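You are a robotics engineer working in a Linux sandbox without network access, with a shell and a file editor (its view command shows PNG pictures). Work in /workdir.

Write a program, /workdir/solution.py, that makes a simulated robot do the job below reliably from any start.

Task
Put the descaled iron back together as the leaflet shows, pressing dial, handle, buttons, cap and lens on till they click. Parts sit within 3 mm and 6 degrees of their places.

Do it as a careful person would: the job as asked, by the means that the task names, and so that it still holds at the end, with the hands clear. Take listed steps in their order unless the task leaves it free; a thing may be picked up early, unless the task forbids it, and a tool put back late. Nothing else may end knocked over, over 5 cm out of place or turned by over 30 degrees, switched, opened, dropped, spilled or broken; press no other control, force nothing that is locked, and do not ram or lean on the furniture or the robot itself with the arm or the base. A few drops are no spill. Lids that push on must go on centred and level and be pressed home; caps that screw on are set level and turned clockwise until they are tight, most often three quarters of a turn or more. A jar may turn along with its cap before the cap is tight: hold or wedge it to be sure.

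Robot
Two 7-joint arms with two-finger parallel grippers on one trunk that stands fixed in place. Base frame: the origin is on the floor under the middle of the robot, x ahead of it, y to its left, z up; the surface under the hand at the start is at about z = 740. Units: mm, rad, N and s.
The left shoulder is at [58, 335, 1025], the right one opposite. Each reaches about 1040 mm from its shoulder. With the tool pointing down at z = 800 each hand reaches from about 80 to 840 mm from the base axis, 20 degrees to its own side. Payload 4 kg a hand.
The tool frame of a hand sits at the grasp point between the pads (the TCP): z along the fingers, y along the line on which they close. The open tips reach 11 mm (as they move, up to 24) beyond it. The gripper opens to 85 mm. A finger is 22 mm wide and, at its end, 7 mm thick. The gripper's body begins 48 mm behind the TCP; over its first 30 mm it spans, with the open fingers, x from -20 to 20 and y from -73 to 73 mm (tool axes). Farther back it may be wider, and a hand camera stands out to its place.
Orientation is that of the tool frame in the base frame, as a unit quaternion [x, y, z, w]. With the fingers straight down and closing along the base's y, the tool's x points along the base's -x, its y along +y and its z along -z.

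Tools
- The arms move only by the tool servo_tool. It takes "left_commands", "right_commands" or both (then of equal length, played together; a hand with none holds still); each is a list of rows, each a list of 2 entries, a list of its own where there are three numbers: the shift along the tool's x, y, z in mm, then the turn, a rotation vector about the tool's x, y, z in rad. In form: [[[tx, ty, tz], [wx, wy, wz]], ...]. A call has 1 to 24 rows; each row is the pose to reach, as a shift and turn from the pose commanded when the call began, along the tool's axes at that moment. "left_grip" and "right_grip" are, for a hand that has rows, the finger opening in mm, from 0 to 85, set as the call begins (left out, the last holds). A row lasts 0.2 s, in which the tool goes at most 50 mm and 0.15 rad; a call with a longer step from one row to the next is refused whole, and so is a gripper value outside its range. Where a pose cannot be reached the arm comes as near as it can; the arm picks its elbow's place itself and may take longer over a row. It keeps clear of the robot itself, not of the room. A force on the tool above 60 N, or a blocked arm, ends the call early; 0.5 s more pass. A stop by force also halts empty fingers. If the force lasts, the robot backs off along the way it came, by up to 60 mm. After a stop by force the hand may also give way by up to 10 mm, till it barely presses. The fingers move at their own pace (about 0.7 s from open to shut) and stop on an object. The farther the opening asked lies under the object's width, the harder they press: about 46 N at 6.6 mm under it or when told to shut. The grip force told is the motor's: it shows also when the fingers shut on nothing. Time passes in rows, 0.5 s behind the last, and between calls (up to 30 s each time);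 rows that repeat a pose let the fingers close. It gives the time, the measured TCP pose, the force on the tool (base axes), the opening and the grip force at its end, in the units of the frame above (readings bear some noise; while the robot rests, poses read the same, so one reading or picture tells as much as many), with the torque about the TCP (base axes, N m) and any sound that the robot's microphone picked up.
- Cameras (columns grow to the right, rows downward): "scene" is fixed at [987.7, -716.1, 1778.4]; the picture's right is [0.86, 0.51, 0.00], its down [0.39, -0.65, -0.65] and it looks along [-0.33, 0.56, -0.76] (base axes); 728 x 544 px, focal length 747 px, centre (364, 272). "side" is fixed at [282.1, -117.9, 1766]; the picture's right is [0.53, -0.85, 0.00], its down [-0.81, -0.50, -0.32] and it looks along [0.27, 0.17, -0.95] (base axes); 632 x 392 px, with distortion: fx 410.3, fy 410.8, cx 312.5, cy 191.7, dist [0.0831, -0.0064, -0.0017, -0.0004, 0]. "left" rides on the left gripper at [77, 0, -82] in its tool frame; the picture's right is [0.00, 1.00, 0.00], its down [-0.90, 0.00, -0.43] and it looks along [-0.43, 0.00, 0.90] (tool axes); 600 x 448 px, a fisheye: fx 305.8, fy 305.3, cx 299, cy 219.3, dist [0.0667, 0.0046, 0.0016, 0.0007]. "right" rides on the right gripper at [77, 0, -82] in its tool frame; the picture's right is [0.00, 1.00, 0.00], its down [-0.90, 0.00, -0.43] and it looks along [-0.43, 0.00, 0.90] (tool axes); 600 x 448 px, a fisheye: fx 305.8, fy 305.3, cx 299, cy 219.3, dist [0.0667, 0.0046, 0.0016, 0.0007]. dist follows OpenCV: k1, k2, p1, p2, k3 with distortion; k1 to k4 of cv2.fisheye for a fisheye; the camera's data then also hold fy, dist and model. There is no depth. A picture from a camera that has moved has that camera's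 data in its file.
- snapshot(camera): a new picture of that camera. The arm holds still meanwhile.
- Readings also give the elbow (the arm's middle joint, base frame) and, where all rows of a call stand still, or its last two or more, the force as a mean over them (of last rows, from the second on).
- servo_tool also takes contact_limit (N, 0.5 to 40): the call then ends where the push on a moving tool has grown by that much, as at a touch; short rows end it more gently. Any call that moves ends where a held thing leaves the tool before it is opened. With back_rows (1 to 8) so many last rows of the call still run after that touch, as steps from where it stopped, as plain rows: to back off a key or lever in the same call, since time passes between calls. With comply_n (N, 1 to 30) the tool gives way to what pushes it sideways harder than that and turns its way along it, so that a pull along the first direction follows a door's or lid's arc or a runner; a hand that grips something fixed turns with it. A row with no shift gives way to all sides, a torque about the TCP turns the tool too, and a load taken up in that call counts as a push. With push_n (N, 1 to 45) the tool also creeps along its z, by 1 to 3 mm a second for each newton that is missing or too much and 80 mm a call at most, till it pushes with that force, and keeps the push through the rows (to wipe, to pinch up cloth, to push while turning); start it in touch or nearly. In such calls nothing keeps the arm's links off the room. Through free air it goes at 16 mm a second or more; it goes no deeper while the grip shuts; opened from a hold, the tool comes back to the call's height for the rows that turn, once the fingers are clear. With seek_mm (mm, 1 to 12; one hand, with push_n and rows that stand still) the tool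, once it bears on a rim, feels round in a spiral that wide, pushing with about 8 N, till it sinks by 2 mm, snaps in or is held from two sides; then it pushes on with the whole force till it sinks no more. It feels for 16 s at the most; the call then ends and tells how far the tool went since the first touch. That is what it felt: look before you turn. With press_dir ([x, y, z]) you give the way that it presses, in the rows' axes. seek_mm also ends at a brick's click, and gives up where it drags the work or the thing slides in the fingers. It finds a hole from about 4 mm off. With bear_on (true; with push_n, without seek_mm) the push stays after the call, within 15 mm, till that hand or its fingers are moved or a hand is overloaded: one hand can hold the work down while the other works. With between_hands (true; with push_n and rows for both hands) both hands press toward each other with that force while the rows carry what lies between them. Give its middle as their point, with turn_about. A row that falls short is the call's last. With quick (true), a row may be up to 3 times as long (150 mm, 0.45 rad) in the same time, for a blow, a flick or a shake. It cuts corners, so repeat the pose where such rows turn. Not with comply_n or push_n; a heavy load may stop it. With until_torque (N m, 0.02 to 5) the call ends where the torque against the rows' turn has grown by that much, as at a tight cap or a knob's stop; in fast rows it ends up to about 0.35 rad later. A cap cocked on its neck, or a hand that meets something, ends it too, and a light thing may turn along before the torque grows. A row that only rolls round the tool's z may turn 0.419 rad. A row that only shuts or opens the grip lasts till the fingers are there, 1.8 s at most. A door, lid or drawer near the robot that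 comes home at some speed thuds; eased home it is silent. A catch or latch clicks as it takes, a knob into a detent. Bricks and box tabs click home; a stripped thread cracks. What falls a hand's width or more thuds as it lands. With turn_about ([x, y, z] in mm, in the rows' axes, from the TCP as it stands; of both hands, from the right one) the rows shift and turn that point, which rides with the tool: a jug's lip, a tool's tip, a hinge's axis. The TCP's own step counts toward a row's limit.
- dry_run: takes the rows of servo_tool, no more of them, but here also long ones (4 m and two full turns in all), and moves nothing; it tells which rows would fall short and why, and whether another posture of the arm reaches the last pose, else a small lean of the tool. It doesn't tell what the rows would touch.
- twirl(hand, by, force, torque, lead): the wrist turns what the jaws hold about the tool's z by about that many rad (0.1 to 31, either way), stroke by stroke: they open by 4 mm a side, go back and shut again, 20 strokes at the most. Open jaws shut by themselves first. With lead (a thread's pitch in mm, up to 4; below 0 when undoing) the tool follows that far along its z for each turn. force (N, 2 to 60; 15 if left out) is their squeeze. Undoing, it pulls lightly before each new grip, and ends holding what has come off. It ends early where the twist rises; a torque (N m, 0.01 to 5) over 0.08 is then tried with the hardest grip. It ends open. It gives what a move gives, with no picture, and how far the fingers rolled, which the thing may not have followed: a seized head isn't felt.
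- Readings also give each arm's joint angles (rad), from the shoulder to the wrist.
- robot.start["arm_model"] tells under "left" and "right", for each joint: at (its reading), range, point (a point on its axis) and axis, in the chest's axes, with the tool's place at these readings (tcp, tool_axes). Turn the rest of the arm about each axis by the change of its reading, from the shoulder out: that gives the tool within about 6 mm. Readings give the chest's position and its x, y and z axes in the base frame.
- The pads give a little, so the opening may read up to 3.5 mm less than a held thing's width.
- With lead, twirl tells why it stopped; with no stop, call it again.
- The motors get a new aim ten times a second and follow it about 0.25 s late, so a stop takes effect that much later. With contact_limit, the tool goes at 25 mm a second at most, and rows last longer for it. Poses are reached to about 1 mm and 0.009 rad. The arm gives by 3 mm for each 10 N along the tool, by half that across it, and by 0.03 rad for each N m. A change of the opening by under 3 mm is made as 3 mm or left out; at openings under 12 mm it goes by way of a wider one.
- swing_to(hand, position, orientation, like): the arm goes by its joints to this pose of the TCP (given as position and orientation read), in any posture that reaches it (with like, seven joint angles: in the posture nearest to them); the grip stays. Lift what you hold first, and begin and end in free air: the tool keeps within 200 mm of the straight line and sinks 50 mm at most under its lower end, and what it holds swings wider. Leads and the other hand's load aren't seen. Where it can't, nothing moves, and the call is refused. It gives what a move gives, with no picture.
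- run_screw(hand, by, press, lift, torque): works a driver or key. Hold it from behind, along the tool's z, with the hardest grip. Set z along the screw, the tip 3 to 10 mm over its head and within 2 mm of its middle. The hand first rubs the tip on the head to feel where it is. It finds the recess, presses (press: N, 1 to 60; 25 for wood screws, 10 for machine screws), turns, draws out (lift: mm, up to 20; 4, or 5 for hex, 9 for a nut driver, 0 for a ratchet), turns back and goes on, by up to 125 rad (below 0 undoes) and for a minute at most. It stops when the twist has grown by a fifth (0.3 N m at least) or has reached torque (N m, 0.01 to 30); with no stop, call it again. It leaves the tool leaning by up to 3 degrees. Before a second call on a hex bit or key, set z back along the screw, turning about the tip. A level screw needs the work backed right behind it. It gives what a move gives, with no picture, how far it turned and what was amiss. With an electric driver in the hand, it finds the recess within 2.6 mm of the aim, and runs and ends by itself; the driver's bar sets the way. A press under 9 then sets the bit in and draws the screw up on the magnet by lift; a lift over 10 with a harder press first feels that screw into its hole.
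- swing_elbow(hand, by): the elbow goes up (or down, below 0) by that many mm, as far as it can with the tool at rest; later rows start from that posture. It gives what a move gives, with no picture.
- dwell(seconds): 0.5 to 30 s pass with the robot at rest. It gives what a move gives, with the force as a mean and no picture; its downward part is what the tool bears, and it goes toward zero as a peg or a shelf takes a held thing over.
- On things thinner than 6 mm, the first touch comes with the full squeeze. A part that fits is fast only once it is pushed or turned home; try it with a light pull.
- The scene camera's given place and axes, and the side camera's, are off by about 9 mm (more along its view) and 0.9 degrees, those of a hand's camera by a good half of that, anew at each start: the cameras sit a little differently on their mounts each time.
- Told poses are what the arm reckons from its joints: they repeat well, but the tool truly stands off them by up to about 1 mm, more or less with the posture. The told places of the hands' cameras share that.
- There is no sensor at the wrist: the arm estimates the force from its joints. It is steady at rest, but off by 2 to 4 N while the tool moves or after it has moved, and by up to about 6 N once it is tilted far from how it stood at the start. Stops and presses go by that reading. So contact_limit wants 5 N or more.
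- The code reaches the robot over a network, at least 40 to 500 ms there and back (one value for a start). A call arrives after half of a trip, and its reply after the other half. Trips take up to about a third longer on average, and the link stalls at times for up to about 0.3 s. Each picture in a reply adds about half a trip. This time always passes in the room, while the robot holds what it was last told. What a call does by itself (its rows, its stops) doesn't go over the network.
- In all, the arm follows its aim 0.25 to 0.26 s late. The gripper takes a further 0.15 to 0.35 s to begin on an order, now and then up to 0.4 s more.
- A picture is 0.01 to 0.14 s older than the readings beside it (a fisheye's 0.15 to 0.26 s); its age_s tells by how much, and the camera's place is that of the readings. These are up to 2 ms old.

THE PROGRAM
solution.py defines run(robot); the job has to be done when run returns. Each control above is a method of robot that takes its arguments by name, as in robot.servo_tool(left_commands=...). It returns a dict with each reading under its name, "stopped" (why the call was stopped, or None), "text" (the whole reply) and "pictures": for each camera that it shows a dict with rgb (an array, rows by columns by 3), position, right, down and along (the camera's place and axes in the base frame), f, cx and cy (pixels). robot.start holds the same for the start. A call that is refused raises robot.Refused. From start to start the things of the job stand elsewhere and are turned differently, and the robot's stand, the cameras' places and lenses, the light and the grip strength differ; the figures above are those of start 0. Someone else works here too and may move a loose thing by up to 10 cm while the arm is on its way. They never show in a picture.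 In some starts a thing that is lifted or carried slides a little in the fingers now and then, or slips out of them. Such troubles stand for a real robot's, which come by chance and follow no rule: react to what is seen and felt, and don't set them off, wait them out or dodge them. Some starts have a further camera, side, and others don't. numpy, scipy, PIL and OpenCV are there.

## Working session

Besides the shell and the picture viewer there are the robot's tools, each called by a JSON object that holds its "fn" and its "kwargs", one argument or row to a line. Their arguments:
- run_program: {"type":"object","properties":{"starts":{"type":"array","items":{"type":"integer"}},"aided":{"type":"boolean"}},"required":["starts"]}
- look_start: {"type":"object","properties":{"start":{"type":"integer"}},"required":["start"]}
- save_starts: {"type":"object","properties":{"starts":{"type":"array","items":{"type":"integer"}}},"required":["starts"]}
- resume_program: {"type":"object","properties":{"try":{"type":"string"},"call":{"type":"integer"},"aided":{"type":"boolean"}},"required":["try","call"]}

Start 0 reads:
clock: 0.0
left_position: [504.4, 202.0, 1006.6]
left_orientation: [0.0, 1.0, 0.0, 0.0]
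left_contact_force: [0.0, 0.0, 0.0]
left_wrist_torque: [0.0, 0.0, 0.0]
left_width: 85.2
left_gripper_force: 0.2
left_joint angles: [-0.353, 0.634, -1.107, 1.461, 0.567, 1.395, 2.368]
left_elbow: [285.9, 423.1, 1367.2]
right_position: [506.1, -198.2, 988.2]
right_orientation: [0.0, 1.0, 0.0, 0.0]
right_contact_force: [0.0, 0.0, 0.0]
right_wrist_torque: [0.0, 0.0, 0.0]
right_width: 85.2
right_gripper_force: 0.0
right_joint angles: [-0.248, 0.565, -0.874, 1.492, 0.442, 1.288, 2.47]
right_elbow: [273.3, -392.0, 1383.1]
chest position: [0.1, -0.1, 1025.0]
chest axes: [[1.0, 0.0, 0.0], [0.0, 1.0, 0.0], [0.0, 0.0, 1.0]]
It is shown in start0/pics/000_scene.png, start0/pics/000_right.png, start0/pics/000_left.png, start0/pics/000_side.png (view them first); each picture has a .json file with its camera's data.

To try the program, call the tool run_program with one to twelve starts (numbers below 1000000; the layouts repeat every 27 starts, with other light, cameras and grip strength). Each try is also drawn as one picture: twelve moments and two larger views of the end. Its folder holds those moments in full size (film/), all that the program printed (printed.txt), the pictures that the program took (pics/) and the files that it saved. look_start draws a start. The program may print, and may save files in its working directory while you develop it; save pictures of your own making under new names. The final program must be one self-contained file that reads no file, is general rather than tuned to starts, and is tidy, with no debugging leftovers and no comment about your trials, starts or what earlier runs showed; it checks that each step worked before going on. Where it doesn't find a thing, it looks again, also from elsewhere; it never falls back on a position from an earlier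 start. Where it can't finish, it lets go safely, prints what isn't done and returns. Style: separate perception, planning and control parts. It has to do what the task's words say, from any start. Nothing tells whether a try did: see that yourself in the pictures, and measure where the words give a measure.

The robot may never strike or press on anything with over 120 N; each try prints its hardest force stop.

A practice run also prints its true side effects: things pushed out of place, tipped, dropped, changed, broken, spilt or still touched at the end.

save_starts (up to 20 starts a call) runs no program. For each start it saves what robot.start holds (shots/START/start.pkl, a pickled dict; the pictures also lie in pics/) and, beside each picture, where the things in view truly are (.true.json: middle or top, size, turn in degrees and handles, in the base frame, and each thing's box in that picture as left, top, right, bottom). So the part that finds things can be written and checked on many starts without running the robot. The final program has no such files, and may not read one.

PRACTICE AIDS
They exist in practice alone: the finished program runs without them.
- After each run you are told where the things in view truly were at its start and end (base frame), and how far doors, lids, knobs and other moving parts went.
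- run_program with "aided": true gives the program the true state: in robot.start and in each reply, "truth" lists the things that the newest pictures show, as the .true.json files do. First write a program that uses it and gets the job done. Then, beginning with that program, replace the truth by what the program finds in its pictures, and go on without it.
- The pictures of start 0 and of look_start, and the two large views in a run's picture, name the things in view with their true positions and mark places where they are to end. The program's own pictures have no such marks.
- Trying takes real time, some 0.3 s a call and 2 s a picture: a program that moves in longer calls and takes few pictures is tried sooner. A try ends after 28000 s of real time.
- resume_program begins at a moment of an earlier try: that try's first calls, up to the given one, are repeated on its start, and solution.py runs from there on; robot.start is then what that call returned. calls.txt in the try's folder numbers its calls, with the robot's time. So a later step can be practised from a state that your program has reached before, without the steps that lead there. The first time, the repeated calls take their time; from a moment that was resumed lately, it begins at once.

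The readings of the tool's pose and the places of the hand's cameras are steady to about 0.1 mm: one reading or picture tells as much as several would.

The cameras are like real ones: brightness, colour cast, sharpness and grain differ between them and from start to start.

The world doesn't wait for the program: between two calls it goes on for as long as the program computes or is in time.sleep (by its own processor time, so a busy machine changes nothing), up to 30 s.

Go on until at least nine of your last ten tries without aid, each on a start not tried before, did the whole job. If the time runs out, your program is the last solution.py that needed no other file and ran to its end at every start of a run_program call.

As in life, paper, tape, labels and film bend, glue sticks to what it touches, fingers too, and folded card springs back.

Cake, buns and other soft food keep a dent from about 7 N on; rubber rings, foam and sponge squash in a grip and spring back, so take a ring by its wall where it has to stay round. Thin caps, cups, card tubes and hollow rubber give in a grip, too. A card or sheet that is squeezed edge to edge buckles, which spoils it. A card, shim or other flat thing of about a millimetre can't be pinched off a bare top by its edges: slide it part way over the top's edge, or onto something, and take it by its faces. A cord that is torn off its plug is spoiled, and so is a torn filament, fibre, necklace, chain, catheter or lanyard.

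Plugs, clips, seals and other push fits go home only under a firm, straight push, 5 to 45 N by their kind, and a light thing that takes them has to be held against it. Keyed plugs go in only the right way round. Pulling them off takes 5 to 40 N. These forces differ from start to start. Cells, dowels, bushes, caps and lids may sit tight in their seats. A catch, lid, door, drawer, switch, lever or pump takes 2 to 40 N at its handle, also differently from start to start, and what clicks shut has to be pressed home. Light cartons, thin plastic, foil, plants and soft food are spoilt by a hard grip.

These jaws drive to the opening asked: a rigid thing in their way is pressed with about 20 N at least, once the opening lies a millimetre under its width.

```bash
cd /workdir; ls -laR . | head -60; cat start0/pics/*.json
```

```text
.:
total 16
drwxr-xr-x  4 agent agent 4096 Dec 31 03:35 .
drwxr-xr-x 22 root  root  4096 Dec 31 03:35 ..
drwxr-xr-x  2 agent agent 4096 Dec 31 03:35 pics
drwxr-xr-x  3 agent agent 4096 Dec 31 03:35 start0

./pics:
total 8
drwxr-xr-x 2 agent agent 4096 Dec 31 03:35 .
drwxr-xr-x 4 agent agent 4096 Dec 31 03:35 ..

./start0:
total 12
drwxr-xr-x 3 agent agent 4096 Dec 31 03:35 .
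drwxr-xr-x 4 agent agent 4096 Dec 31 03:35 ..
drwxr-xr-x 2 agent agent 4096 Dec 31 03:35 pics

./start0/pics:
total 1844
drwxr-xr-x 2 agent agent   4096 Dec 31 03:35 .
drwxr-xr-x 3 agent agent   4096 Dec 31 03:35 ..
-rw-r--r-- 1 agent agent    268 Jan  1  1970 000_left.json
-rw-r--r-- 1 agent agent 374556 Jan  1  1970 000_left.png
-rw-r--r-- 1 agent agent    267 Jan  1  1970 000_right.json
-rw-r--r-- 1 agent agent 399292 Jan  1  1970 000_right.png
-rw-r--r-- 1 agent agent    196 Jan  1  1970 000_scene.json
-rw-r--r-- 1 agent agent 661037 Jan  1  1970 000_scene.png
-rw-r--r-- 1 agent agent    276 Jan  1  1970 000_side.json
-rw-r--r-- 1 agent agent 418105 Jan  1  1970 000_side.png
{"position": [426.6, 202.3, 1088.2], "right": [0.0004, 1.0, 0.0006], "down": [0.9022, -0.0006, 0.4313], "along": [0.4313, 0.0003, -0.9022], "f": 305.8, "cx": 299.0, "cy": 219.3, "fy": 305.3, "dist": [0.0667, 0.0046, 0.0016, 0.0007], "model": "fisheye", "age_s": 0.194}{"position": [428.5, -199.3, 1070.4], "right": [0.0006, 1.0, 0.0014], "down": [0.902, -0.0011, 0.4317], "along": [0.4317, 0.0011, -0.902], "f": 305.8, "cx": 299.0, "cy": 219.3, "fy": 305.3, "dist": [0.0667, 0.0046, 0.0016, 0.0007], "model": "fisheye", "age_s": 0.234}{"position": [987.7, -716.1, 1778.4], "right": [0.8598, 0.5106, 0.0], "down": [0.3861, -0.6502, -0.6543], "along": [-0.3341, 0.5626, -0.7562], "f": 747.3, "cx": 364.0, "cy": 272.0, "age_s": 0.116}{"position": [282.1, -117.9, 1766.0], "right": [0.525, -0.8511, 0.0], "down": [-0.8062, -0.4973, -0.3205], "along": [0.2728, 0.1683, -0.9472], "f": 410.3, "cx": 312.5, "cy": 191.7, "fy": 410.8, "dist": [0.0831, -0.0064, -0.0017, -0.0004, 0], "model": "radial", "age_s": 0.096}
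```

View /workdir/start0/pics/000_scene.png

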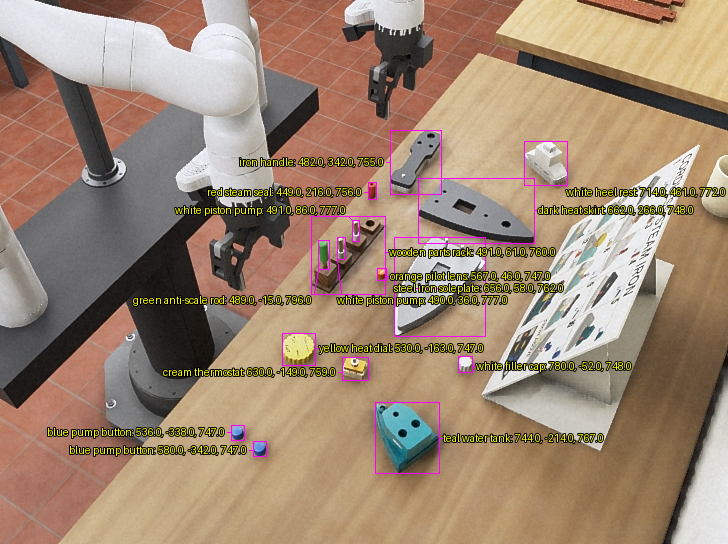

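View /workdir/start0/pics/000_right.png

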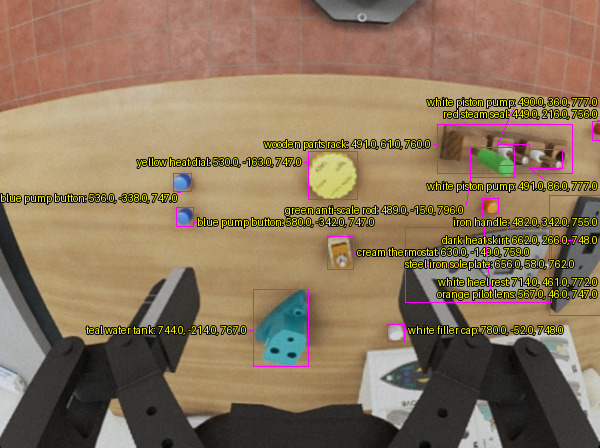

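View /workdir/start0/pics/000_left.png

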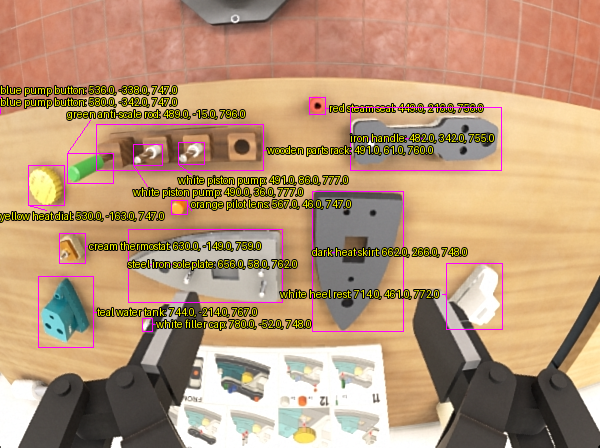

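View /workdir/start0/pics/000_side.png

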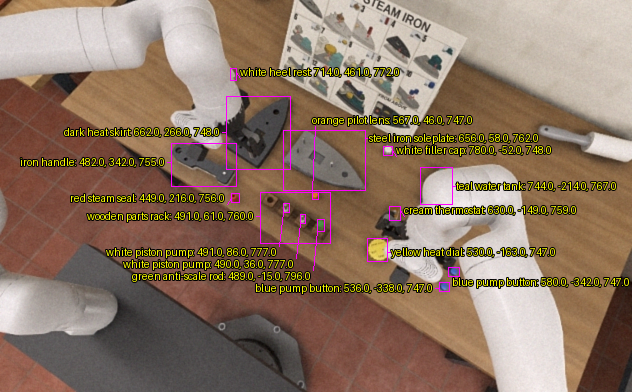

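{"fn": "save_starts", "kwargs": {
  "starts": [0,1,2,3,4,5,6,7,8,9,10,11,12,13]
}}

```text
shots/0: start.pkl, pics/000_scene.true.json, pics/000_right.true.json, pics/000_left.true.json, pics/000_side.true.json
shots/1: start.pkl, pics/000_scene.true.json, pics/000_right.true.json, pics/000_left.true.json, pics/000_side.true.json
shots/2: start.pkl, pics/000_scene.true.json, pics/000_right.true.json, pics/000_left.true.json, pics/000_side.true.json
shots/3: start.pkl, pics/000_scene.true.json, pics/000_right.true.json, pics/000_left.true.json, pics/000_side.true.json
shots/4: start.pkl, pics/000_scene.true.json, pics/000_right.true.json, pics/000_left.true.json, pics/000_side.true.json
shots/5: start.pkl, pics/000_scene.true.json, pics/000_right.true.json, pics/000_left.true.json, pics/000_side.true.json
shots/6: start.pkl, pics/000_scene.true.json, pics/000_right.true.json, pics/000_left.true.json, pics/000_side.true.json
shots/7: start.pkl, pics/000_scene.true.json, pics/000_right.true.json, pics/000_left.true.json, pics/000_side.true.json
shots/8: start.pkl, pics/000_scene.true.json, pics/000_right.true.json, pics/000_left.true.json, pics/000_side.true.json
shots/9: start.pkl, pics/000_scene.true.json, pics/000_right.true.json, pics/000_left.true.json, pics/000_side.true.json
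shots/10: start.pkl, pics/000_scene.true.json, pics/000_right.true.json, pics/000_left.true.json, pics/000_side.true.json
shots/11: start.pkl, pics/000_scene.true.json, pics/000_right.true.json, pics/000_left.true.json, pics/000_side.true.json
shots/12: start.pkl, pics/000_scene.true.json, pics/000_right.true.json, pics/000_left.true.json, pics/000_side.true.json
shots/13: start.pkl, pics/000_scene.true.json, pics/000_right.true.json, pics/000_left.true.json, pics/000_side.true.json
```

```bash
cd /workdir; ls -R shots | head -40; cat shots/0/pics/*scene*.true.json; nproc; free -g; python3 -c "import cv2,scipy,numpy;print(cv2.__version__,scipy.__version__,numpy.__version__)"; pip list 2>/dev/null
```

```text
shots:
0
1
10
11
12
13
2
3
4
5
6
7
8
9

shots/0:
pics
start.pkl

shots/0/pics:
000_left.json
000_left.png
000_left.true.json
000_right.json
000_right.png
000_right.true.json
000_scene.json
000_scene.png
000_scene.true.json
000_side.json
000_side.png
000_side.true.json

shots/1:
pics
start.pkl

shots/1/pics:
000_left.json
{"time_s": 0.0, "things": [{"name": "steel iron soleplate", "centre": [656.0, 58.0, 762.0], "size": [226.0, 112.0, 44.0], "yaw": -92.0, "tilt": 0, "foot_top_z": [740.0, 784.0], "box": [394, 237, 485, 336]}, {"name": "cream thermostat", "centre": [630.0, -149.0, 759.0], "size": [36.0, 26.0, 38.0], "yaw": -167.0, "tilt": 0, "foot_top_z": [740.0, 778.0], "box": [342, 357, 368, 380]}, {"name": "red steam seal", "centre": [449.0, 216.0, 756.0], "size": [16.0, 16.0, 32.0], "yaw": 25.0, "tilt": 0, "foot_top_z": [740.0, 772.0], "box": [368, 182, 376, 199]}, {"name": "dark heat skirt", "centre": [662.0, 266.0, 748.0], "size": [220.0, 110.0, 16.0], "yaw": -2.0, "tilt": 0, "foot_top_z": [740.0, 756.0], "box": [418, 178, 534, 243]}, {"name": "teal water tank",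 "centre": [744.0, -214.0, 767.0], "size": [102.0, 79.0, 54.0], "yaw": 159.0, "tilt": 0, "foot_top_z": [740.0, 794.0], "box": [375, 402, 439, 473]}, {"name": "white heel rest", "centre": [714.0, 461.0, 772.0], "size": [38.0, 95.0, 65.0], "yaw": -117.0, "tilt": 0, "foot_top_z": [740.0, 805.0], "box": [524, 141, 567, 185]}, {"name": "white piston pump", "centre": [491.0, 86.0, 777.0], "size": [12.0, 12.0, 62.0], "yaw": -91.0, "tilt": 0, "foot_top_z": [746.0, 808.0], "box": [352, 220, 359, 241]}, {"name": "white piston pump", "centre": [490.0, 36.0, 777.0], "size": [12.0, 12.0, 62.0], "yaw": -91.0, "tilt": 0, "foot_top_z": [746.0, 808.0], "box": [337, 237, 345, 259]}, {"name": "green anti-scale rod", "centre": [489.0, -15.0, 796.0], "size": [16.0, 16.0, 100.0], "yaw": -91.0, "tilt": 1, "foot_top_z": [746.0, 846.0], "box": [318, 240, 329, 269]}, {"name": "yellow heat dial", "centre": [530.0, -163.0, 747.0], "size": [54.0, 54.0, 15.0], "yaw": 136.0, "tilt": 0, "foot_top_z": [740.0, 755.0], "box": [282, 333, 315, 365]}, {"name": "iron handle", "centre": [482.0, 342.0, 755.0], "size": [172.0, 48.0, 30.0], "yaw": 94.0, "tilt": 0, "foot_top_z": [740.0, 770.0], "box": [390, 130, 441, 194]}, {"name": "blue pump button", "centre": [580.0, -342.0, 747.0], "size": [18.0, 18.0, 15.0], "yaw": -123.0, "tilt": 0, "foot_top_z": [740.0, 755.0], "box": [253, 441, 266, 456]}, {"name": "blue pump button", "centre": [536.0, -338.0, 747.0], "size": [18.0, 18.0, 15.0], "yaw": 68.0, "tilt": 0, "foot_top_z": [740.0, 755.0], "box": [231, 425, 244, 440]}, {"name": "white filler cap", "centre": [780.0, -52.0, 748.0], "size": [22.0, 22.0, 16.0], "yaw": 98.0, "tilt": 0, "foot_top_z": [740.0, 756.0], "box": [458, 356, 472, 372]}, {"name": "orange pilot lens", "centre": [567.0, 46.0, 747.0], "size": [16.0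, 16.0, 14.0], "yaw": -121.0, "tilt": 0, "foot_top_z": [740.0, 754.0], "box": [377, 268, 386, 280]}, {"name": "wooden parts rack", "centre": [491.0, 61.0, 760.0], "size": [190.0, 40.0, 40.0], "yaw": -91.0, "tilt": 0, "foot_top_z": [740.0, 780.0], "box": [311, 216, 385, 294]}]}2
               total        used        free      shared  buff/cache   available
Mem:               3           0           3           0           0           3
Swap:              0           0           0
4.12.0 1.16.1 2.3.5
```

```bash
cd /workdir; python3 -c "
import json,glob
for s in range(14):
    t={}
    print('start',s)
    d=json.load(open(f'shots/{s}/pics/000_scene.true.json'))
    print('; '.join('%s %s y%d %s'%(x['name'].split()[-1],[int(a) for a in x['centre']],x['yaw'],[int(a) for a in x['size']] if s<3 else x['name'].split()[0]) for x in d['things']))
"
```

```text
start 0
soleplate [656, 58, 762] y-92 [226, 112, 44]; thermostat [630, -149, 759] y-167 [36, 26, 38]; seal [449, 216, 756] y25 [16, 16, 32]; skirt [662, 266, 748] y-2 [220, 110, 16]; tank [744, -214, 767] y159 [102, 79, 54]; rest [714, 461, 772] y-117 [38, 95, 65]; pump [491, 86, 777] y-91 [12, 12, 62]; pump [490, 36, 777] y-91 [12, 12, 62]; rod [489, -15, 796] y-91 [16, 16, 100]; dial [530, -163, 747] y136 [54, 54, 15]; handle [482, 342, 755] y94 [172, 48, 30]; button [580, -342, 747] y-123 [18, 18, 15]; button [536, -338, 747] y68 [18, 18, 15]; cap [780, -52, 748] y98 [22, 22, 16]; lens [567, 46, 747] y-121 [16, 16, 14]; rack [491, 61, 760] y-91 [190, 40, 40]
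start 1
soleplate [650, 113, 762] y98 [226, 112, 44]; thermostat [562, -108, 759] y-128 [36, 26, 38]; seal [496, -181, 756] y-1 [16, 16, 32]; skirt [675, 339, 748] y-21 [220, 110, 16]; tank [728, -80, 767] y84 [102, 79, 54]; rest [755, 494, 772] y180 [38, 95, 65]; pump [505, 135, 777] y-90 [12, 12, 62]; pump [505, 85, 777] y-90 [12, 12, 62]; rod [505, 34, 796] y-90 [16, 16, 100]; dial [805, -217, 747] y-131 [54, 54, 15]; handle [506, 385, 755] y95 [172, 48, 30]; button [512, 232, 747] y33 [18, 18, 15]; button [551, 118, 747] y43 [18, 18, 15]; cap [458, 159, 748] y25 [22, 22, 16]; lens [564, -240, 747] y150 [16, 16, 14]; rack [505, 110, 760] y-90 [190, 40, 40]
start 2
soleplate [630, 146, 762] y102 [226, 112, 44]; thermostat [481, -284, 759] y66 [36, 26, 38]; seal [577, -37, 756] y-139 [16, 16, 32]; skirt [598, 481, 748] y88 [220, 110, 16]; tank [699, -97, 767] y-28 [102, 79, 54]; rest [713, 422, 772] y20 [38, 95, 65]; pump [511, 88, 777] y-89 [12, 12, 62]; pump [512, 38, 777] y-89 [12, 12, 62]; rod [513, -13, 796] y-89 [16, 16, 100]; dial [647, -258, 747] y-126 [54, 54, 15]; handle [464, 509, 755] y-103 [172, 48, 30]; button [465, -171, 747] y-144 [18, 18, 15]; button [477, 297, 747] y52 [18, 18, 15]; cap [890, -75, 748] y66 [22, 22, 16]; lens [461, -62, 747] y163 [16, 16, 14]; rack [512, 63, 760] y-89 [190, 40, 40]
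start 3
soleplate [718, 99, 762] y-81 steel; thermostat [648, -260, 759] y99 cream; seal [599, 102, 756] y18 red; skirt [682, 322, 748] y6 dark; tank [537, -299, 767] y163 teal; rest [549, 469, 772] y146 white; pump [501, 61, 777] y-106 white; pump [487, 13, 777] y-106 white; rod [474, -36, 796] y-106 green; dial [819, -170, 747] y-179 yellow; handle [485, 315, 755] y113 iron; button [581, -49, 747] y168 blue; button [743, -74, 747] y118 blue; cap [556, 182, 748] y20 white; lens [650, -141, 747] y-58 orange; rack [494, 37, 760] y-106 wooden
start 4
soleplate [613, 102, 762] y-111 steel; thermostat [587, -251, 759] y70 cream; seal [521, -139, 756] y-92 red; skirt [585, 347, 748] y7 dark; tank [614, -128, 767] y51 teal; rest [533, 473, 772] y100 white; pump [366, 116, 777] y-88 white; pump [368, 66, 777] y-88 white; rod [370, 15, 796] y-88 green; dial [492, -211, 747] y21 yellow; handle [394, 363, 755] y-95 iron; button [490, 190, 747] y67 blue; button [401, -224, 747] y-170 blue; cap [492, -328, 748] y-154 white; lens [461, -83, 747] y164 orange; rack [367, 91, 760] y-88 wooden
start 5
soleplate [623, -71, 762] y39 steel; thermostat [463, -375, 759] y100 cream; seal [465, -207, 756] y-12 red; skirt [616, 190, 748] y-2 dark; tank [695, -396, 767] y-114 teal; rest [573, 341, 772] y73 white; pump [458, -12, 777] y-96 white; pump [453, -62, 777] y-96 white; rod [449, -113, 796] y-96 green; dial [587, -415, 747] y178 yellow; handle [457, 174, 755] y85 iron; button [390, 72, 747] y-89 blue; button [588, -276, 747] y-74 blue; cap [497, -249, 748] y95 white; lens [537, -251, 747] y68 orange; rack [456, -37, 760] y-96 wooden
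start 6
soleplate [727, 55, 762] y-81 steel; thermostat [510, -159, 759] y-132 cream; seal [829, 68, 756] y177 red; skirt [692, 283, 748] y-1 dark; tank [642, -198, 767] y131 teal; rest [904, 328, 772] y-26 white; pump [594, 68, 777] y-83 white; pump [600, 19, 777] y-83 white; rod [607, -32, 796] y-83 green; dial [596, -315, 747] y112 yellow; handle [519, 318, 755] y81 iron; button [672, -342, 747] y52 blue; button [622, -422, 747] y163 blue; cap [770, -332, 748] y116 white; lens [497, -299, 747] y61 orange; rack [597, 43, 760] y-83 wooden
start 7
soleplate [569, 86, 762] y-25 steel; thermostat [498, -253, 759] y170 cream; seal [457, 401, 756] y39 red; skirt [574, 290, 748] y7 dark; tank [571, -84, 767] y161 teal; rest [539, 423, 772] y41 white; pump [405, 135, 777] y-90 white; pump [405, 85, 777] y-90 white; rod [405, 34, 796] y-90 green; dial [597, -201, 747] y-129 yellow; handle [382, 397, 755] y79 iron; button [352, 89, 747] y-150 blue; button [804, -100, 747] y-176 blue; cap [446, -66, 748] y-22 white; lens [501, -168, 747] y-106 orange; rack [405, 110, 760] y-90 wooden
start 8
soleplate [611, -9, 762] y-176 steel; thermostat [492, -220, 759] y11 cream; seal [502, -167, 756] y-168 red; skirt [578, 165, 748] y9 dark; tank [676, -234, 767] y11 teal; rest [557, 386, 772] y-149 white; pump [435, -65, 777] y-81 white; pump [443, -114, 777] y-81 white; rod [451, -165, 796] y-81 green; dial [565, -289, 747] y-23 yellow; handle [759, 295, 755] y-176 iron; button [453, -301, 747] y137 blue; button [392, -356, 747] y23 blue; cap [555, -372, 748] y108 white; lens [642, -425, 747] y71 orange; rack [439, -90, 760] y-81 wooden
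start 9
soleplate [571, 29, 762] y145 steel; thermostat [598, -312, 759] y87 cream; seal [360, 286, 756] y5 red; skirt [548, 225, 748] y-6 dark; tank [399, -228, 767] y-83 teal; rest [609, 371, 772] y1 white; pump [376, 109, 777] y-80 white; pump [385, 60, 777] y-80 white; rod [394, 10, 796] y-80 green; dial [506, -128, 747] y-95 yellow; handle [433, 378, 755] y-171 iron; button [560, -216, 747] y-162 blue; button [731, -244, 747] y52 blue; cap [633, -189, 748] y-126 white; lens [549, -272, 747] y-80 orange; rack [381, 85, 760] y-80 wooden
start 10
soleplate [660, 81, 762] y95 steel; thermostat [474, -304, 759] y-121 cream; seal [467, 256, 756] y-88 red; skirt [698, 309, 748] y-11 dark; tank [755, -126, 767] y112 teal; rest [650, 462, 772] y-89 white; pump [537, 114, 777] y-86 white; pump [540, 64, 777] y-86 white; rod [544, 13, 796] y-86 green; dial [522, -97, 747] y-109 yellow; handle [516, 388, 755] y-78 iron; button [460, 143, 747] y57 blue; button [631, -105, 747] y2 blue; cap [623, -171, 748] y87 white; lens [476, 79, 747] y-92 orange; rack [539, 89, 760] y-86 wooden
start 11
soleplate [631, -41, 762] y-99 steel; thermostat [760, -477, 759] y18 cream; seal [566, 255, 756] y-131 red; skirt [676, 165, 748] y0 dark; tank [619, -465, 767] y-155 teal; rest [707, 322, 772] y-173 white; pump [488, 64, 777] y-92 white; pump [486, 14, 777] y-92 white; rod [484, -37, 796] y-92 green; dial [502, -250, 747] y33 yellow; handle [456, 311, 755] y-122 iron; button [464, -166, 747] y169 blue; button [601, -238, 747] y133 blue; cap [750, -142, 748] y-85 white; lens [820, -326, 747] y-91 orange; rack [487, 39, 760] y-92 wooden
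start 12
soleplate [696, 59, 762] y87 steel; thermostat [401, -252, 759] y-38 cream; seal [601, 197, 756] y-121 red; skirt [598, 357, 748] y-95 dark; tank [546, 32, 767] y-166 teal; rest [777, 359, 772] y83 white; pump [421, 71, 777] y-82 white; pump [428, 22, 777] y-82 white; rod [436, -29, 796] y-82 green; dial [673, -147, 747] y129 yellow; handle [493, 265, 755] y92 iron; button [585, -334, 747] y58 blue; button [568, -191, 747] y-28 blue; cap [506, -293, 748] y31 white; lens [459, -239, 747] y-164 orange; rack [425, 47, 760] y-82 wooden
start 13
soleplate [552, 119, 762] y-94 steel; thermostat [460, -172, 759] y-110 cream; seal [451, 105, 756] y-9 red; skirt [564, 306, 748] y0 dark; tank [615, -111, 767] y-105 teal; rest [626, 452, 772] y-12 white; pump [391, 53, 777] y-89 white; pump [392, 3, 777] y-89 white; rod [393, -48, 796] y-89 green; dial [700, -229, 747] y-11 yellow; handle [463, 420, 755] y13 iron; button [657, 17, 747] y28 blue; button [598, -312, 747] y-51 blue; cap [499, -258, 748] y168 white; lens [407, -222, 747] y122 orange; rack [392, 28, 760] y-89 wooden
```

```bash
cd /workdir; mkdir -p v; python3 -c "
import cv2,numpy as np,os
ims=[cv2.imread(f'shots/{s}/pics/000_scene.png') for s in (1,2,3,4,5,6)]
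ims=[cv2.resize(i,(728,544)) for i in ims]
cv2.imwrite('v/a.png',np.vstack([np.hstack(ims[0:2]),np.hstack(ims[2:4]),np.hstack(ims[4:6])]))
for s in range(14):
    import json
    j=json.load(open(f'shots/{s}/pics/000_scene.json')); l=json.load(open(f'shots/{s}/pics/000_left.json'))
    print(s,j['position'],j['f'],cv2.imread(f'shots/{s}/pics/000_scene.png').shape,l['position'],l['f'],l.get('model'),cv2.imread(f'shots/{s}/pics/000_left.png').shape,os.path.exists(f'shots/{s}/pics/000_side.png'))
"
```

```text
0 [987.7, -716.1, 1778.4] 747.3 (544, 728, 3) [426.6, 202.3, 1088.2] 305.8 fisheye (448, 600, 3) True
1 [105.6, 789.3, 1477.4] 747.3 (544, 728, 3) [413.6, 235.6, 1142.2] 305.8 fisheye (448, 600, 3) True
2 [518.1, -668.1, 1409.3] 620.0 (544, 728, 3) [408.6, 398.2, 1141.7] 305.8 fisheye (448, 600, 3) True
3 [831.2, 586.7, 1609.3] 554.3 (544, 728, 3) [407.6, 245.8, 1114.0] 305.8 fisheye (448, 600, 3) True
4 [833.5, -460.0, 1522.8] 620.5 (544, 728, 3) [410.5, 238.3, 1109.2] 305.8 fisheye (448, 600, 3) True
5 [915.4, -542.7, 1600.1] 540.4 (544, 728, 3) [368.5, 118.2, 1167.6] 305.8 fisheye (448, 600, 3) True
6 [617.7, -624.2, 1600.9] 518.8 (544, 728, 3) [437.0, 178.7, 1110.9] 305.8 fisheye (448, 600, 3) True
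7 [242.2, 704.8, 1506.9] 512.8 (544, 728, 3) [417.1, 224.3, 1130.0] 305.8 fisheye (448, 600, 3) True
8 [189.8, 735.1, 1379.5] 669.4 (544, 728, 3) [373.6, 96.6, 1148.6] 305.8 fisheye (448, 600, 3) True
9 [913.3, -627.5, 1858.3] 747.3 (544, 728, 3) [405.5, 249.7, 1079.6] 305.8 fisheye (448, 600, 3) True
10 [296.8, 721.5, 1453.2] 582.7 (544, 728, 3) [343.1, 187.6, 1161.0] 305.8 fisheye (448, 600, 3) True
11 [932.2, -899.0, 1842.3] 737.0 (544, 728, 3) [441.2, 160.4, 1093.9] 305.8 fisheye (448, 600, 3) True
12 [110.5, -947.7, 1528.1] 747.3 (544, 728, 3) [417.5, 223.9, 1101.3] 305.8 fisheye (448, 600, 3) True
13 [649.3, -512.8, 1591.5] 546.0 (544, 728, 3) [417.8, 222.6, 1139.0] 305.8 fisheye (448, 600, 3) True
```

View /workdir/v/a.png

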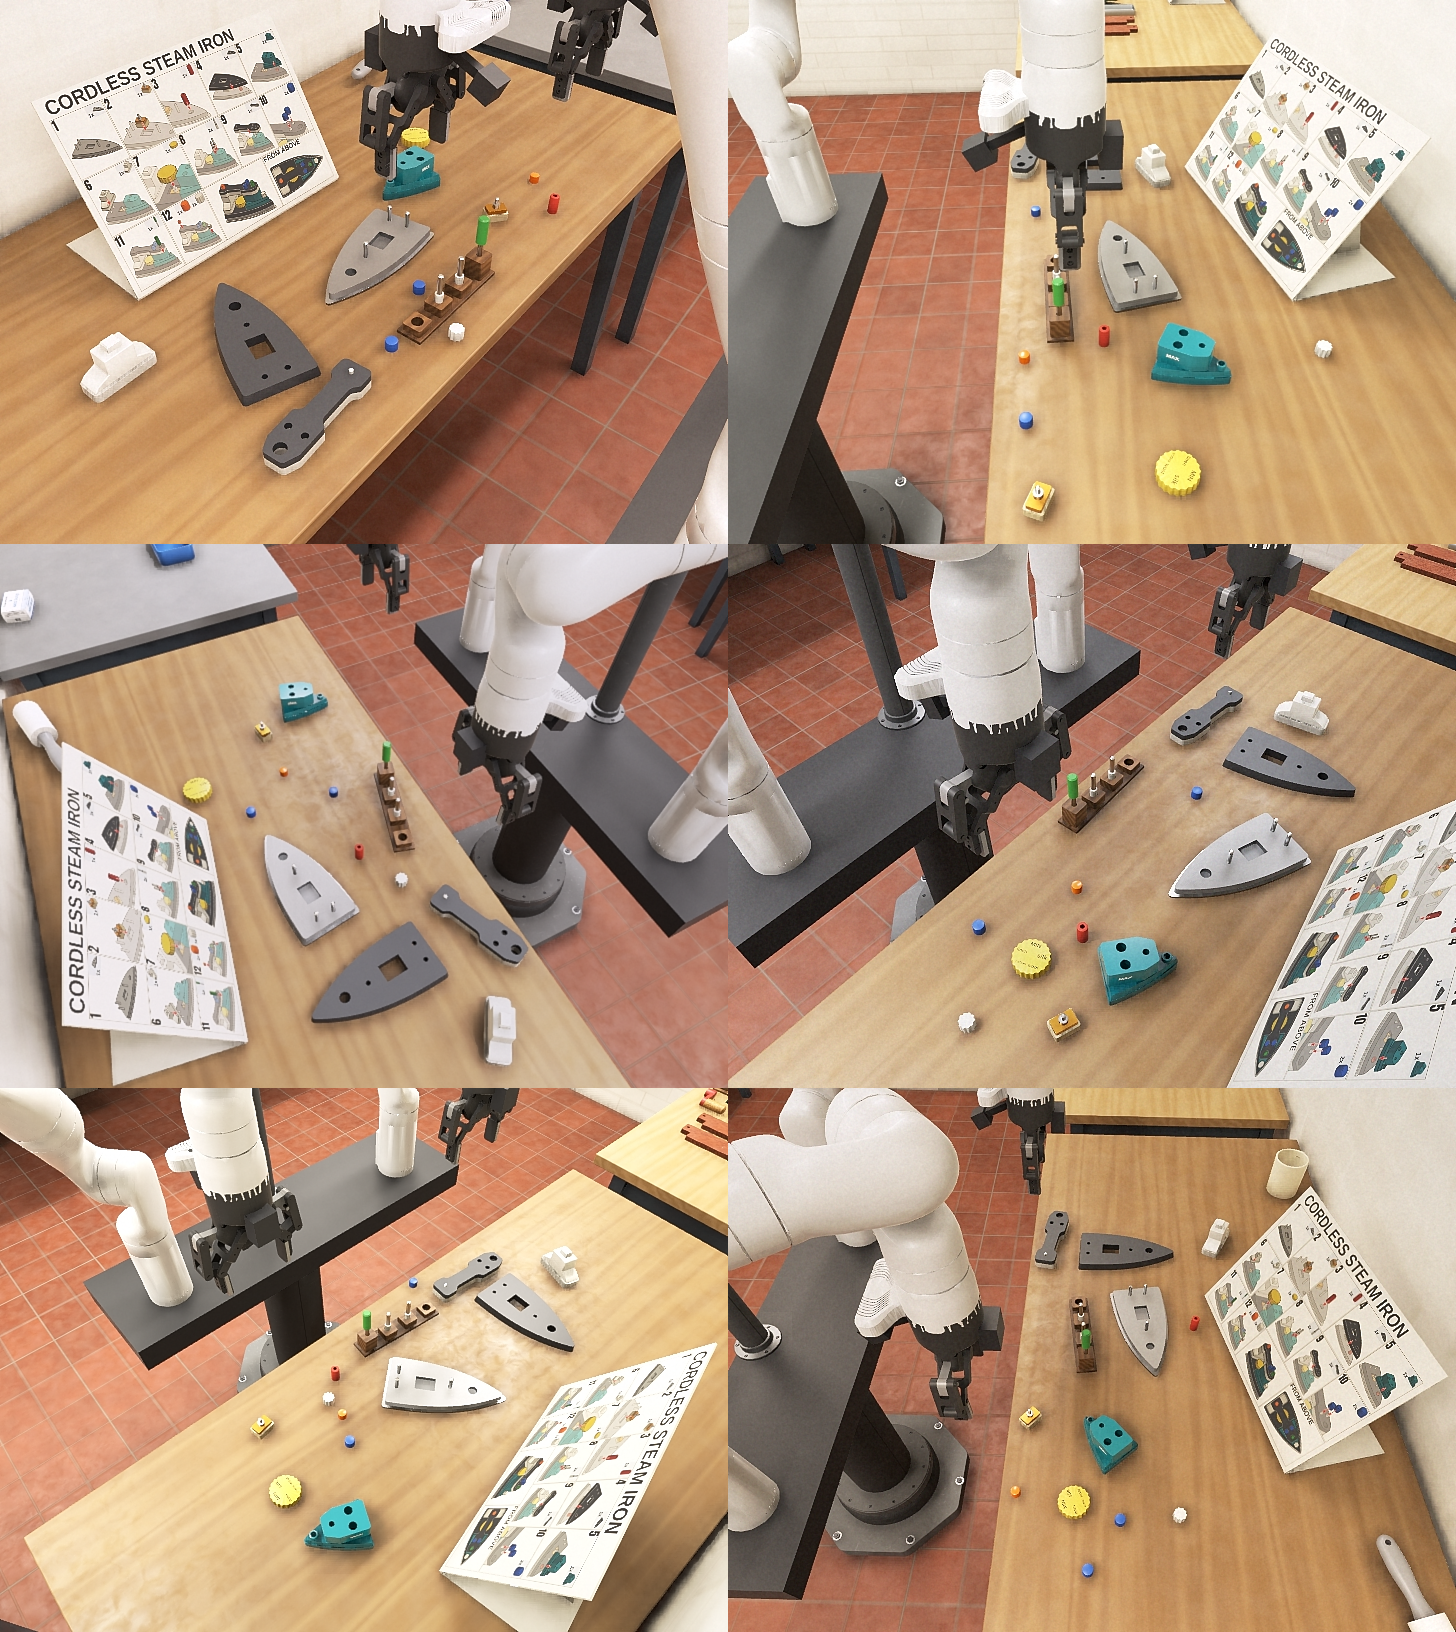

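{"fn": "look_start", "kwargs": {
  "start": 1
}}

```text
clock: 0.0
left_position: [490.2, 234.9, 1060.6]
left_orientation: [0.001, 1.0, 0.0, 0.0]
left_contact_force: [0.0, 0.0, 0.0]
left_wrist_torque: [0.0, 0.0, 0.0]
left_width: 85.1
left_gripper_force: 0.1
left_joint angles: [-0.267, 0.403, -0.73, 1.412, 0.267, 1.426, 2.683]
left_elbow: [214.1, 378.9, 1413.0]
right_position: [453.1, -77.1, 1031.4]
right_orientation: [0.0, 1.0, 0.0, 0.0]
right_contact_force: [0.0, 0.0, 0.0]
right_wrist_torque: [0.0, 0.0, 0.0]
right_width: 85.1
right_gripper_force: 0.1
right_joint angles: [0.368, 0.415, -0.307, 1.4, 0.126, 1.346, 2.463]
right_elbow: [219.2, -275.1, 1411.0]
chest position: [0.0, -0.0, 1024.7]
chest axes: [[1.0, -0.0002, 0.0], [0.0002, 1.0, 0.0], [0.0, 0.0, 1.0]]
pictures: runs/002_start1/pics/000_scene.png, runs/002_start1/pics/000_right.png, runs/002_start1/pics/000_left.png, runs/002_start1/pics/000_side.png
```

```bash
cd /workdir; cat shots/1/pics/000_left.true.json; echo; python3 -c "
import json,glob
for s in range(14):
    for f in glob.glob(f'shots/{s}/pics/*.true.json'):
        d=json.load(open(f))
        for x in d['things']:
            ks=set(x)-{'name','centre','size','yaw','tilt','foot_top_z','box'}
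            if ks or x['name'] not in [y['name'] for y in json.load(open('shots/0/pics/000_scene.true.json'))['things']]: print(s,x)
"
```

```text
{"time_s": 0.0, "things": [{"name": "steel iron soleplate", "centre": [650.0, 113.0, 762.0], "size": [226.0, 112.0, 44.0], "yaw": 98.0, "tilt": 0, "foot_top_z": [740.0, 784.0], "box": [147, 214, 298, 284]}, {"name": "cream thermostat", "centre": [562.0, -108.0, 759.0], "size": [36.0, 26.0, 38.0], "yaw": -128.0, "tilt": 0, "foot_top_z": [740.0, 778.0], "box": [70, 179, 98, 207]}, {"name": "red steam seal", "centre": [496.0, -181.0, 756.0], "size": [16.0, 16.0, 32.0], "yaw": -1.0, "tilt": 0, "foot_top_z": [740.0, 772.0], "box": [27, 149, 48, 165]}, {"name": "dark heat skirt", "centre": [675.0, 339.0, 748.0], "size": [220.0, 110.0, 16.0], "yaw": -21.0, "tilt": 0, "foot_top_z": [740.0, 756.0], "box": [337, 184, 436, 313]}, {"name": "teal water tank", "centre": [728.0, -80.0, 767.0], "size": [102.0, 79.0, 54.0], "yaw": 84.0, "tilt": 0, "foot_top_z": [740.0, 794.0], "box": [82, 256, 154, 312]}, {"name": "white heel rest", "centre": [755.0, 494.0, 772.0], "size": [38.0, 95.0, 65.0], "yaw": 180.0, "tilt": 0, "foot_top_z": [740.0, 805.0], "box": [422, 284, 477, 306]}, {"name": "white piston pump", "centre": [505.0, 135.0, 777.0], "size": [12.0, 12.0, 62.0], "yaw": -90.0, "tilt": 0, "foot_top_z": [746.0, 808.0], "box": [214, 146, 231, 165]}, {"name": "white piston pump", "centre": [505.0, 85.0, 777.0], "size": [12.0, 12.0, 62.0], "yaw": -90.0, "tilt": 0, "foot_top_z": [746.0, 808.0], "box": [172, 148, 193, 166]}, {"name": "green anti-scale rod", "centre": [505.0, 34.0, 796.0], "size": [16.0, 16.0, 100.0], "yaw": -90.0, "tilt": 1, "foot_top_z": [746.0, 846.0], "box": [114, 155, 151, 181]}, {"name": "yellow heat dial", "centre": [805.0,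 -217.0, 747.0], "size": [54.0, 54.0, 15.0], "yaw": -131.0, "tilt": 0, "foot_top_z": [740.0, 755.0], "box": [66, 293, 93, 320]}, {"name": "iron handle", "centre": [506.0, 385.0, 755.0], "size": [172.0, 48.0, 30.0], "yaw": 95.0, "tilt": 0, "foot_top_z": [740.0, 770.0], "box": [353, 128, 483, 180]}, {"name": "blue pump button", "centre": [512.0, 232.0, 747.0], "size": [18.0, 18.0, 15.0], "yaw": 33.0, "tilt": 0, "foot_top_z": [740.0, 755.0], "box": [296, 147, 311, 163]}, {"name": "blue pump button", "centre": [551.0, 118.0, 747.0], "size": [18.0, 18.0, 15.0], "yaw": 43.0, "tilt": 0, "foot_top_z": [740.0, 755.0], "box": [211, 175, 227, 190]}, {"name": "white filler cap", "centre": [458.0, 159.0, 748.0], "size": [22.0, 22.0, 16.0], "yaw": 25.0, "tilt": 0, "foot_top_z": [740.0, 756.0], "box": [235, 103, 255, 122]}, {"name": "orange pilot lens", "centre": [564.0, -240.0, 747.0], "size": [16.0, 16.0, 14.0], "yaw": 150.0, "tilt": 0, "foot_top_z": [740.0, 754.0], "box": [22, 190, 34, 201]}, {"name": "wooden parts rack", "centre": [505.0, 110.0, 760.0], "size": [190.0, 40.0, 40.0], "yaw": -90.0, "tilt": 0, "foot_top_z": [740.0, 780.0], "box": [135, 133, 283, 171]}]}
```

```bash
cd /workdir; mkdir -p dev; cat > dev/geo.py <<'E'
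import numpy as np, json, cv2, pickle
class Cam:
    def __init__(s,p):
        s.pos=np.array(p['position'],float)
        R=np.array([p['right'],p['down'],p['along']],float).T
        u,_,vt=np.linalg.svd(R); s.R=u@vt
        s.fx=p['f']; s.fy=p.get('fy',p['f']); s.cx=p['cx']; s.cy=p['cy']
        s.model=p.get('model'); s.dist=np.array(p.get('dist',[0,0,0,0,0]),float)
        s.rgb=p.get('rgb')
        s.K=np.array([[s.fx,0,s.cx],[0,s.fy,s.cy],[0,0,1]])
    def project(s,P):
        q=(np.asarray(P,float)-s.pos)@s.R
        if s.model=='fisheye':
            r=np.hypot(q[...,0],q[...,1]); th=np.arctan2(r,q[...,2]); t2=th*th; k=s.dist
            d=th*(1+t2*(k[0]+t2*(k[1]+t2*(k[2]+t2*k[3]))))/np.maximum(r,1e-9)
            x,y=q[...,0]*d,q[...,1]*d
        else:
            x,y=q[...,0]/q[...,2],q[...,1]/q[...,2]
            k1,k2,p1,p2,k3=s.dist; r2=x*x+y*y; g=1+r2*(k1+r2*(k2+r2*k3))
            x,y=x*g+2*p1*x*y+p2*(r2+2*x*x),y*g+p1*(r2+2*y*y)+2*p2*x*y
        return np.stack([s.fx*x+s.cx,s.fy*y+s.cy],-1)
    def ray(s,uv):
        uv=np.asarray(uv,float).reshape(-1,1,2)
        if s.model=='fisheye':
            x=(uv[:,0,0]-s.cx)/s.fx; y=(uv[:,0,1]-s.cy)/s.fy; d=np.hypot(x,y); th=d.copy(); k=s.dist
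            for _ in range(20):
                t2=th*th; th=d/(1+t2*(k[0]+t2*(k[1]+t2*(k[2]+t2*k[3]))))
            g=np.sin(th)/np.maximum(d,1e-9); q=np.c_[x*g,y*g,np.cos(th)]
        else:
            n=cv2.undistortPoints(uv,s.K,s.dist)[:,0]; q=np.c_[n,np.ones(len(n))]; q/=np.linalg.norm(q,axis=1)[:,None]
        return q@s.R.T
    def onz(s,uv,z):
        d=s.ray(uv); return s.pos+d*((z-s.pos[2])/d[:,2])[:,None]
def load(path):
    p=json.load(open(path+'.json')); p['rgb']=cv2.imread(path+'.png')[:,:,::-1].copy(); return Cam(p)
def tri(cams,uvs):
    A=np.zeros((3,3));b=np.zeros(3)
    for c,uv in zip(cams,uvs):
        d=c.ray(uv)[0]; M=np.eye(3)-np.outer(d,d); A+=M; b+=M@c.pos
    return np.linalg.solve(A,b)
E
python3 -c "
import sys; sys.path.insert(0,'dev')
from geo import *
a=load('shots/0/pics/000_scene'); b=load('shots/0/pics/000_side')
print(a.onz([[483,395],[566,243]],740)); print(b.onz([[412,137],[277,75]],740))
print(tri([a,b],[[652,265],[466,38]]))
a=load('shots/1/pics/000_scene'); b=load('shots/1/pics/000_side')
print(a.onz([[137,298],[336,180]],740))
"; python3 -c "
import cv2,numpy as np
ims=[cv2.imread(f'/workdir/shots/1/pics/000_{c}.png') for c in ('scene','side')]
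cv2.imwrite('/workdir/v/a.png',cv2.resize(ims[0][0:310,20:360],None,fx=4,fy=4,interpolation=cv2.INTER_CUBIC))"
```

```text
[[827.07729625 -70.77450695 740.        ]
 [821.92595444 315.23376432 740.        ]]
[[855.66851945 -85.10658535 740.        ]
 [826.6119584  338.66942176 740.        ]]
[ 955.35477013  -59.7689511  1084.87833281]
[[858.04254979 380.63143506 740.        ]
 [831.37744336 -30.50144277 740.        ]]
```

View /workdir/v/a.png

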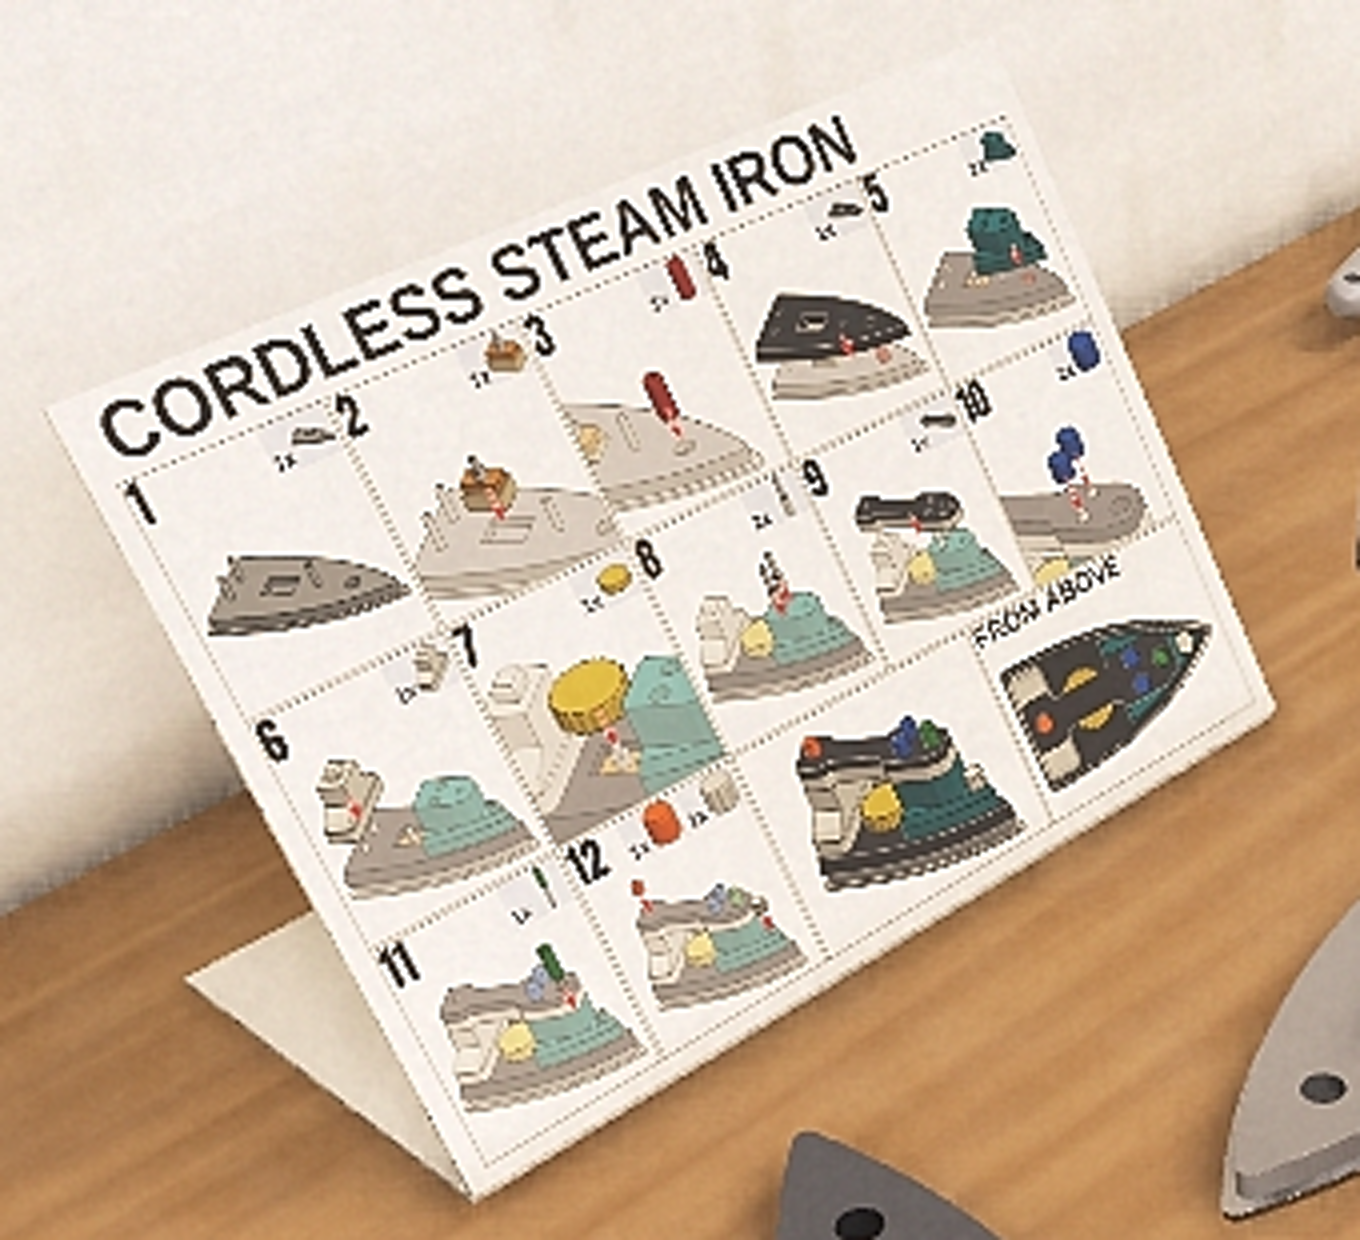

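View /workdir/runs/002_start1/pics/000_scene.png

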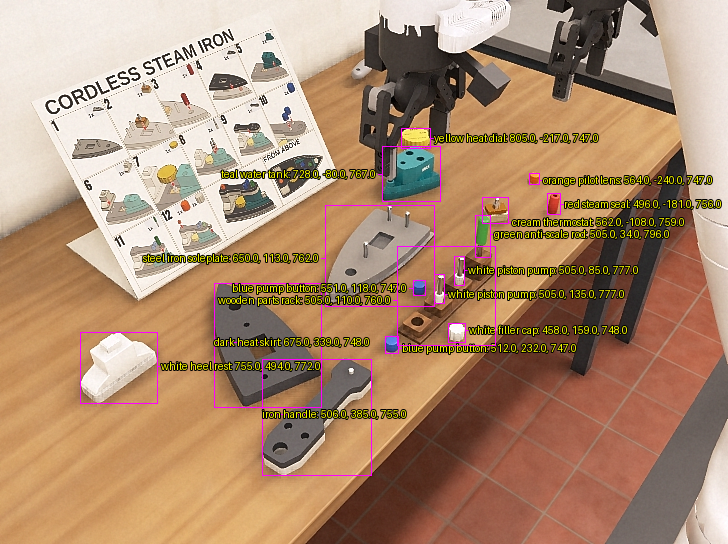

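```bash
cd /workdir; cat > dev/base.py <<'E'
import numpy as np, pickle, time
from scipy.spatial.transform import Rotation as Rot
def down(yaw, tilt=0.0):
    return Rot.from_euler('z',yaw,degrees=True).as_matrix()@Rot.from_euler('y',-tilt,degrees=True).as_matrix()@np.diag([-1.,1,-1])
class Arm:
    def __init__(s,robot,hand):
        s.robot=robot; s.hand=hand; s.last=robot.start; s.sync()
    def sync(s):
        s.p=np.array(s.last[s.hand+'_position'],float); s.R=Rot.from_quat(s.last[s.hand+'_orientation']).as_matrix()
    def move(s,p,R=None,grip=None,step=40,hold=1,**kw):
        R=s.R if R is None else R; p=np.array(p,float)
        while True:
            d=s.R.T@(p-s.p); w=Rot.from_matrix(s.R.T@R).as_rotvec()
            n=max(1,int(np.ceil(max(np.linalg.norm(d)/step,np.linalg.norm(w)/0.14))))
            m=min(n,24-hold)
            rows=[[list(d*(i+1)/n),list(w*(i+1)/n)] for i in range(m)]
            if m==n: rows+=[rows[-1]]*hold
            a={s.hand+'_commands':rows}
            if grip is not None: a[s.hand+'_grip']=grip
            s.last=s.robot.servo_tool(**a,**kw)
            if s.last['stopped']:
                print('stopped',s.last['stopped']); s.sync(); return s.last
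            s.p=s.p+s.R@np.array(rows[-1][0]); s.R=s.R@Rot.from_rotvec(rows[-1][1]).as_matrix()
            if m==n: return s.last
E
cat > dev/e1.py <<'E'
def run(robot):
    L=Arm(robot,'left'); Rr=Arm(robot,'right')
    t=time.time()
    r=Rr.move([450,-400,1050]); print(r['text']); print(r.keys(), r['pictures'].keys())
    log=[]
    def shot(A,name):
        r=robot.snapshot(camera=A.hand); log.append((name,{k:v for k,v in r.items() if k!='text'},A.last[A.hand+'_position'],A.last[A.hand+'_orientation'])); return r
    R=down(0,35)
    for z,x in ((1000,845),(930,815),(860,775)):
        for y in (320,220,120,30):
            r=L.move([x-45+(y-175)*0.065,y,z],R); print(r['left_position'],L.p.round(1))
            r=shot(L,'leaf')
        L.move([x-100,100,z])
    print(r['text']); print(r.keys())
    L.move([600,200,1000],down(0))
    pickle.dump(log,open('log.pkl','wb'))
E
cat dev/base.py dev/e1.py > solution.py
```

```text
(no output)
```

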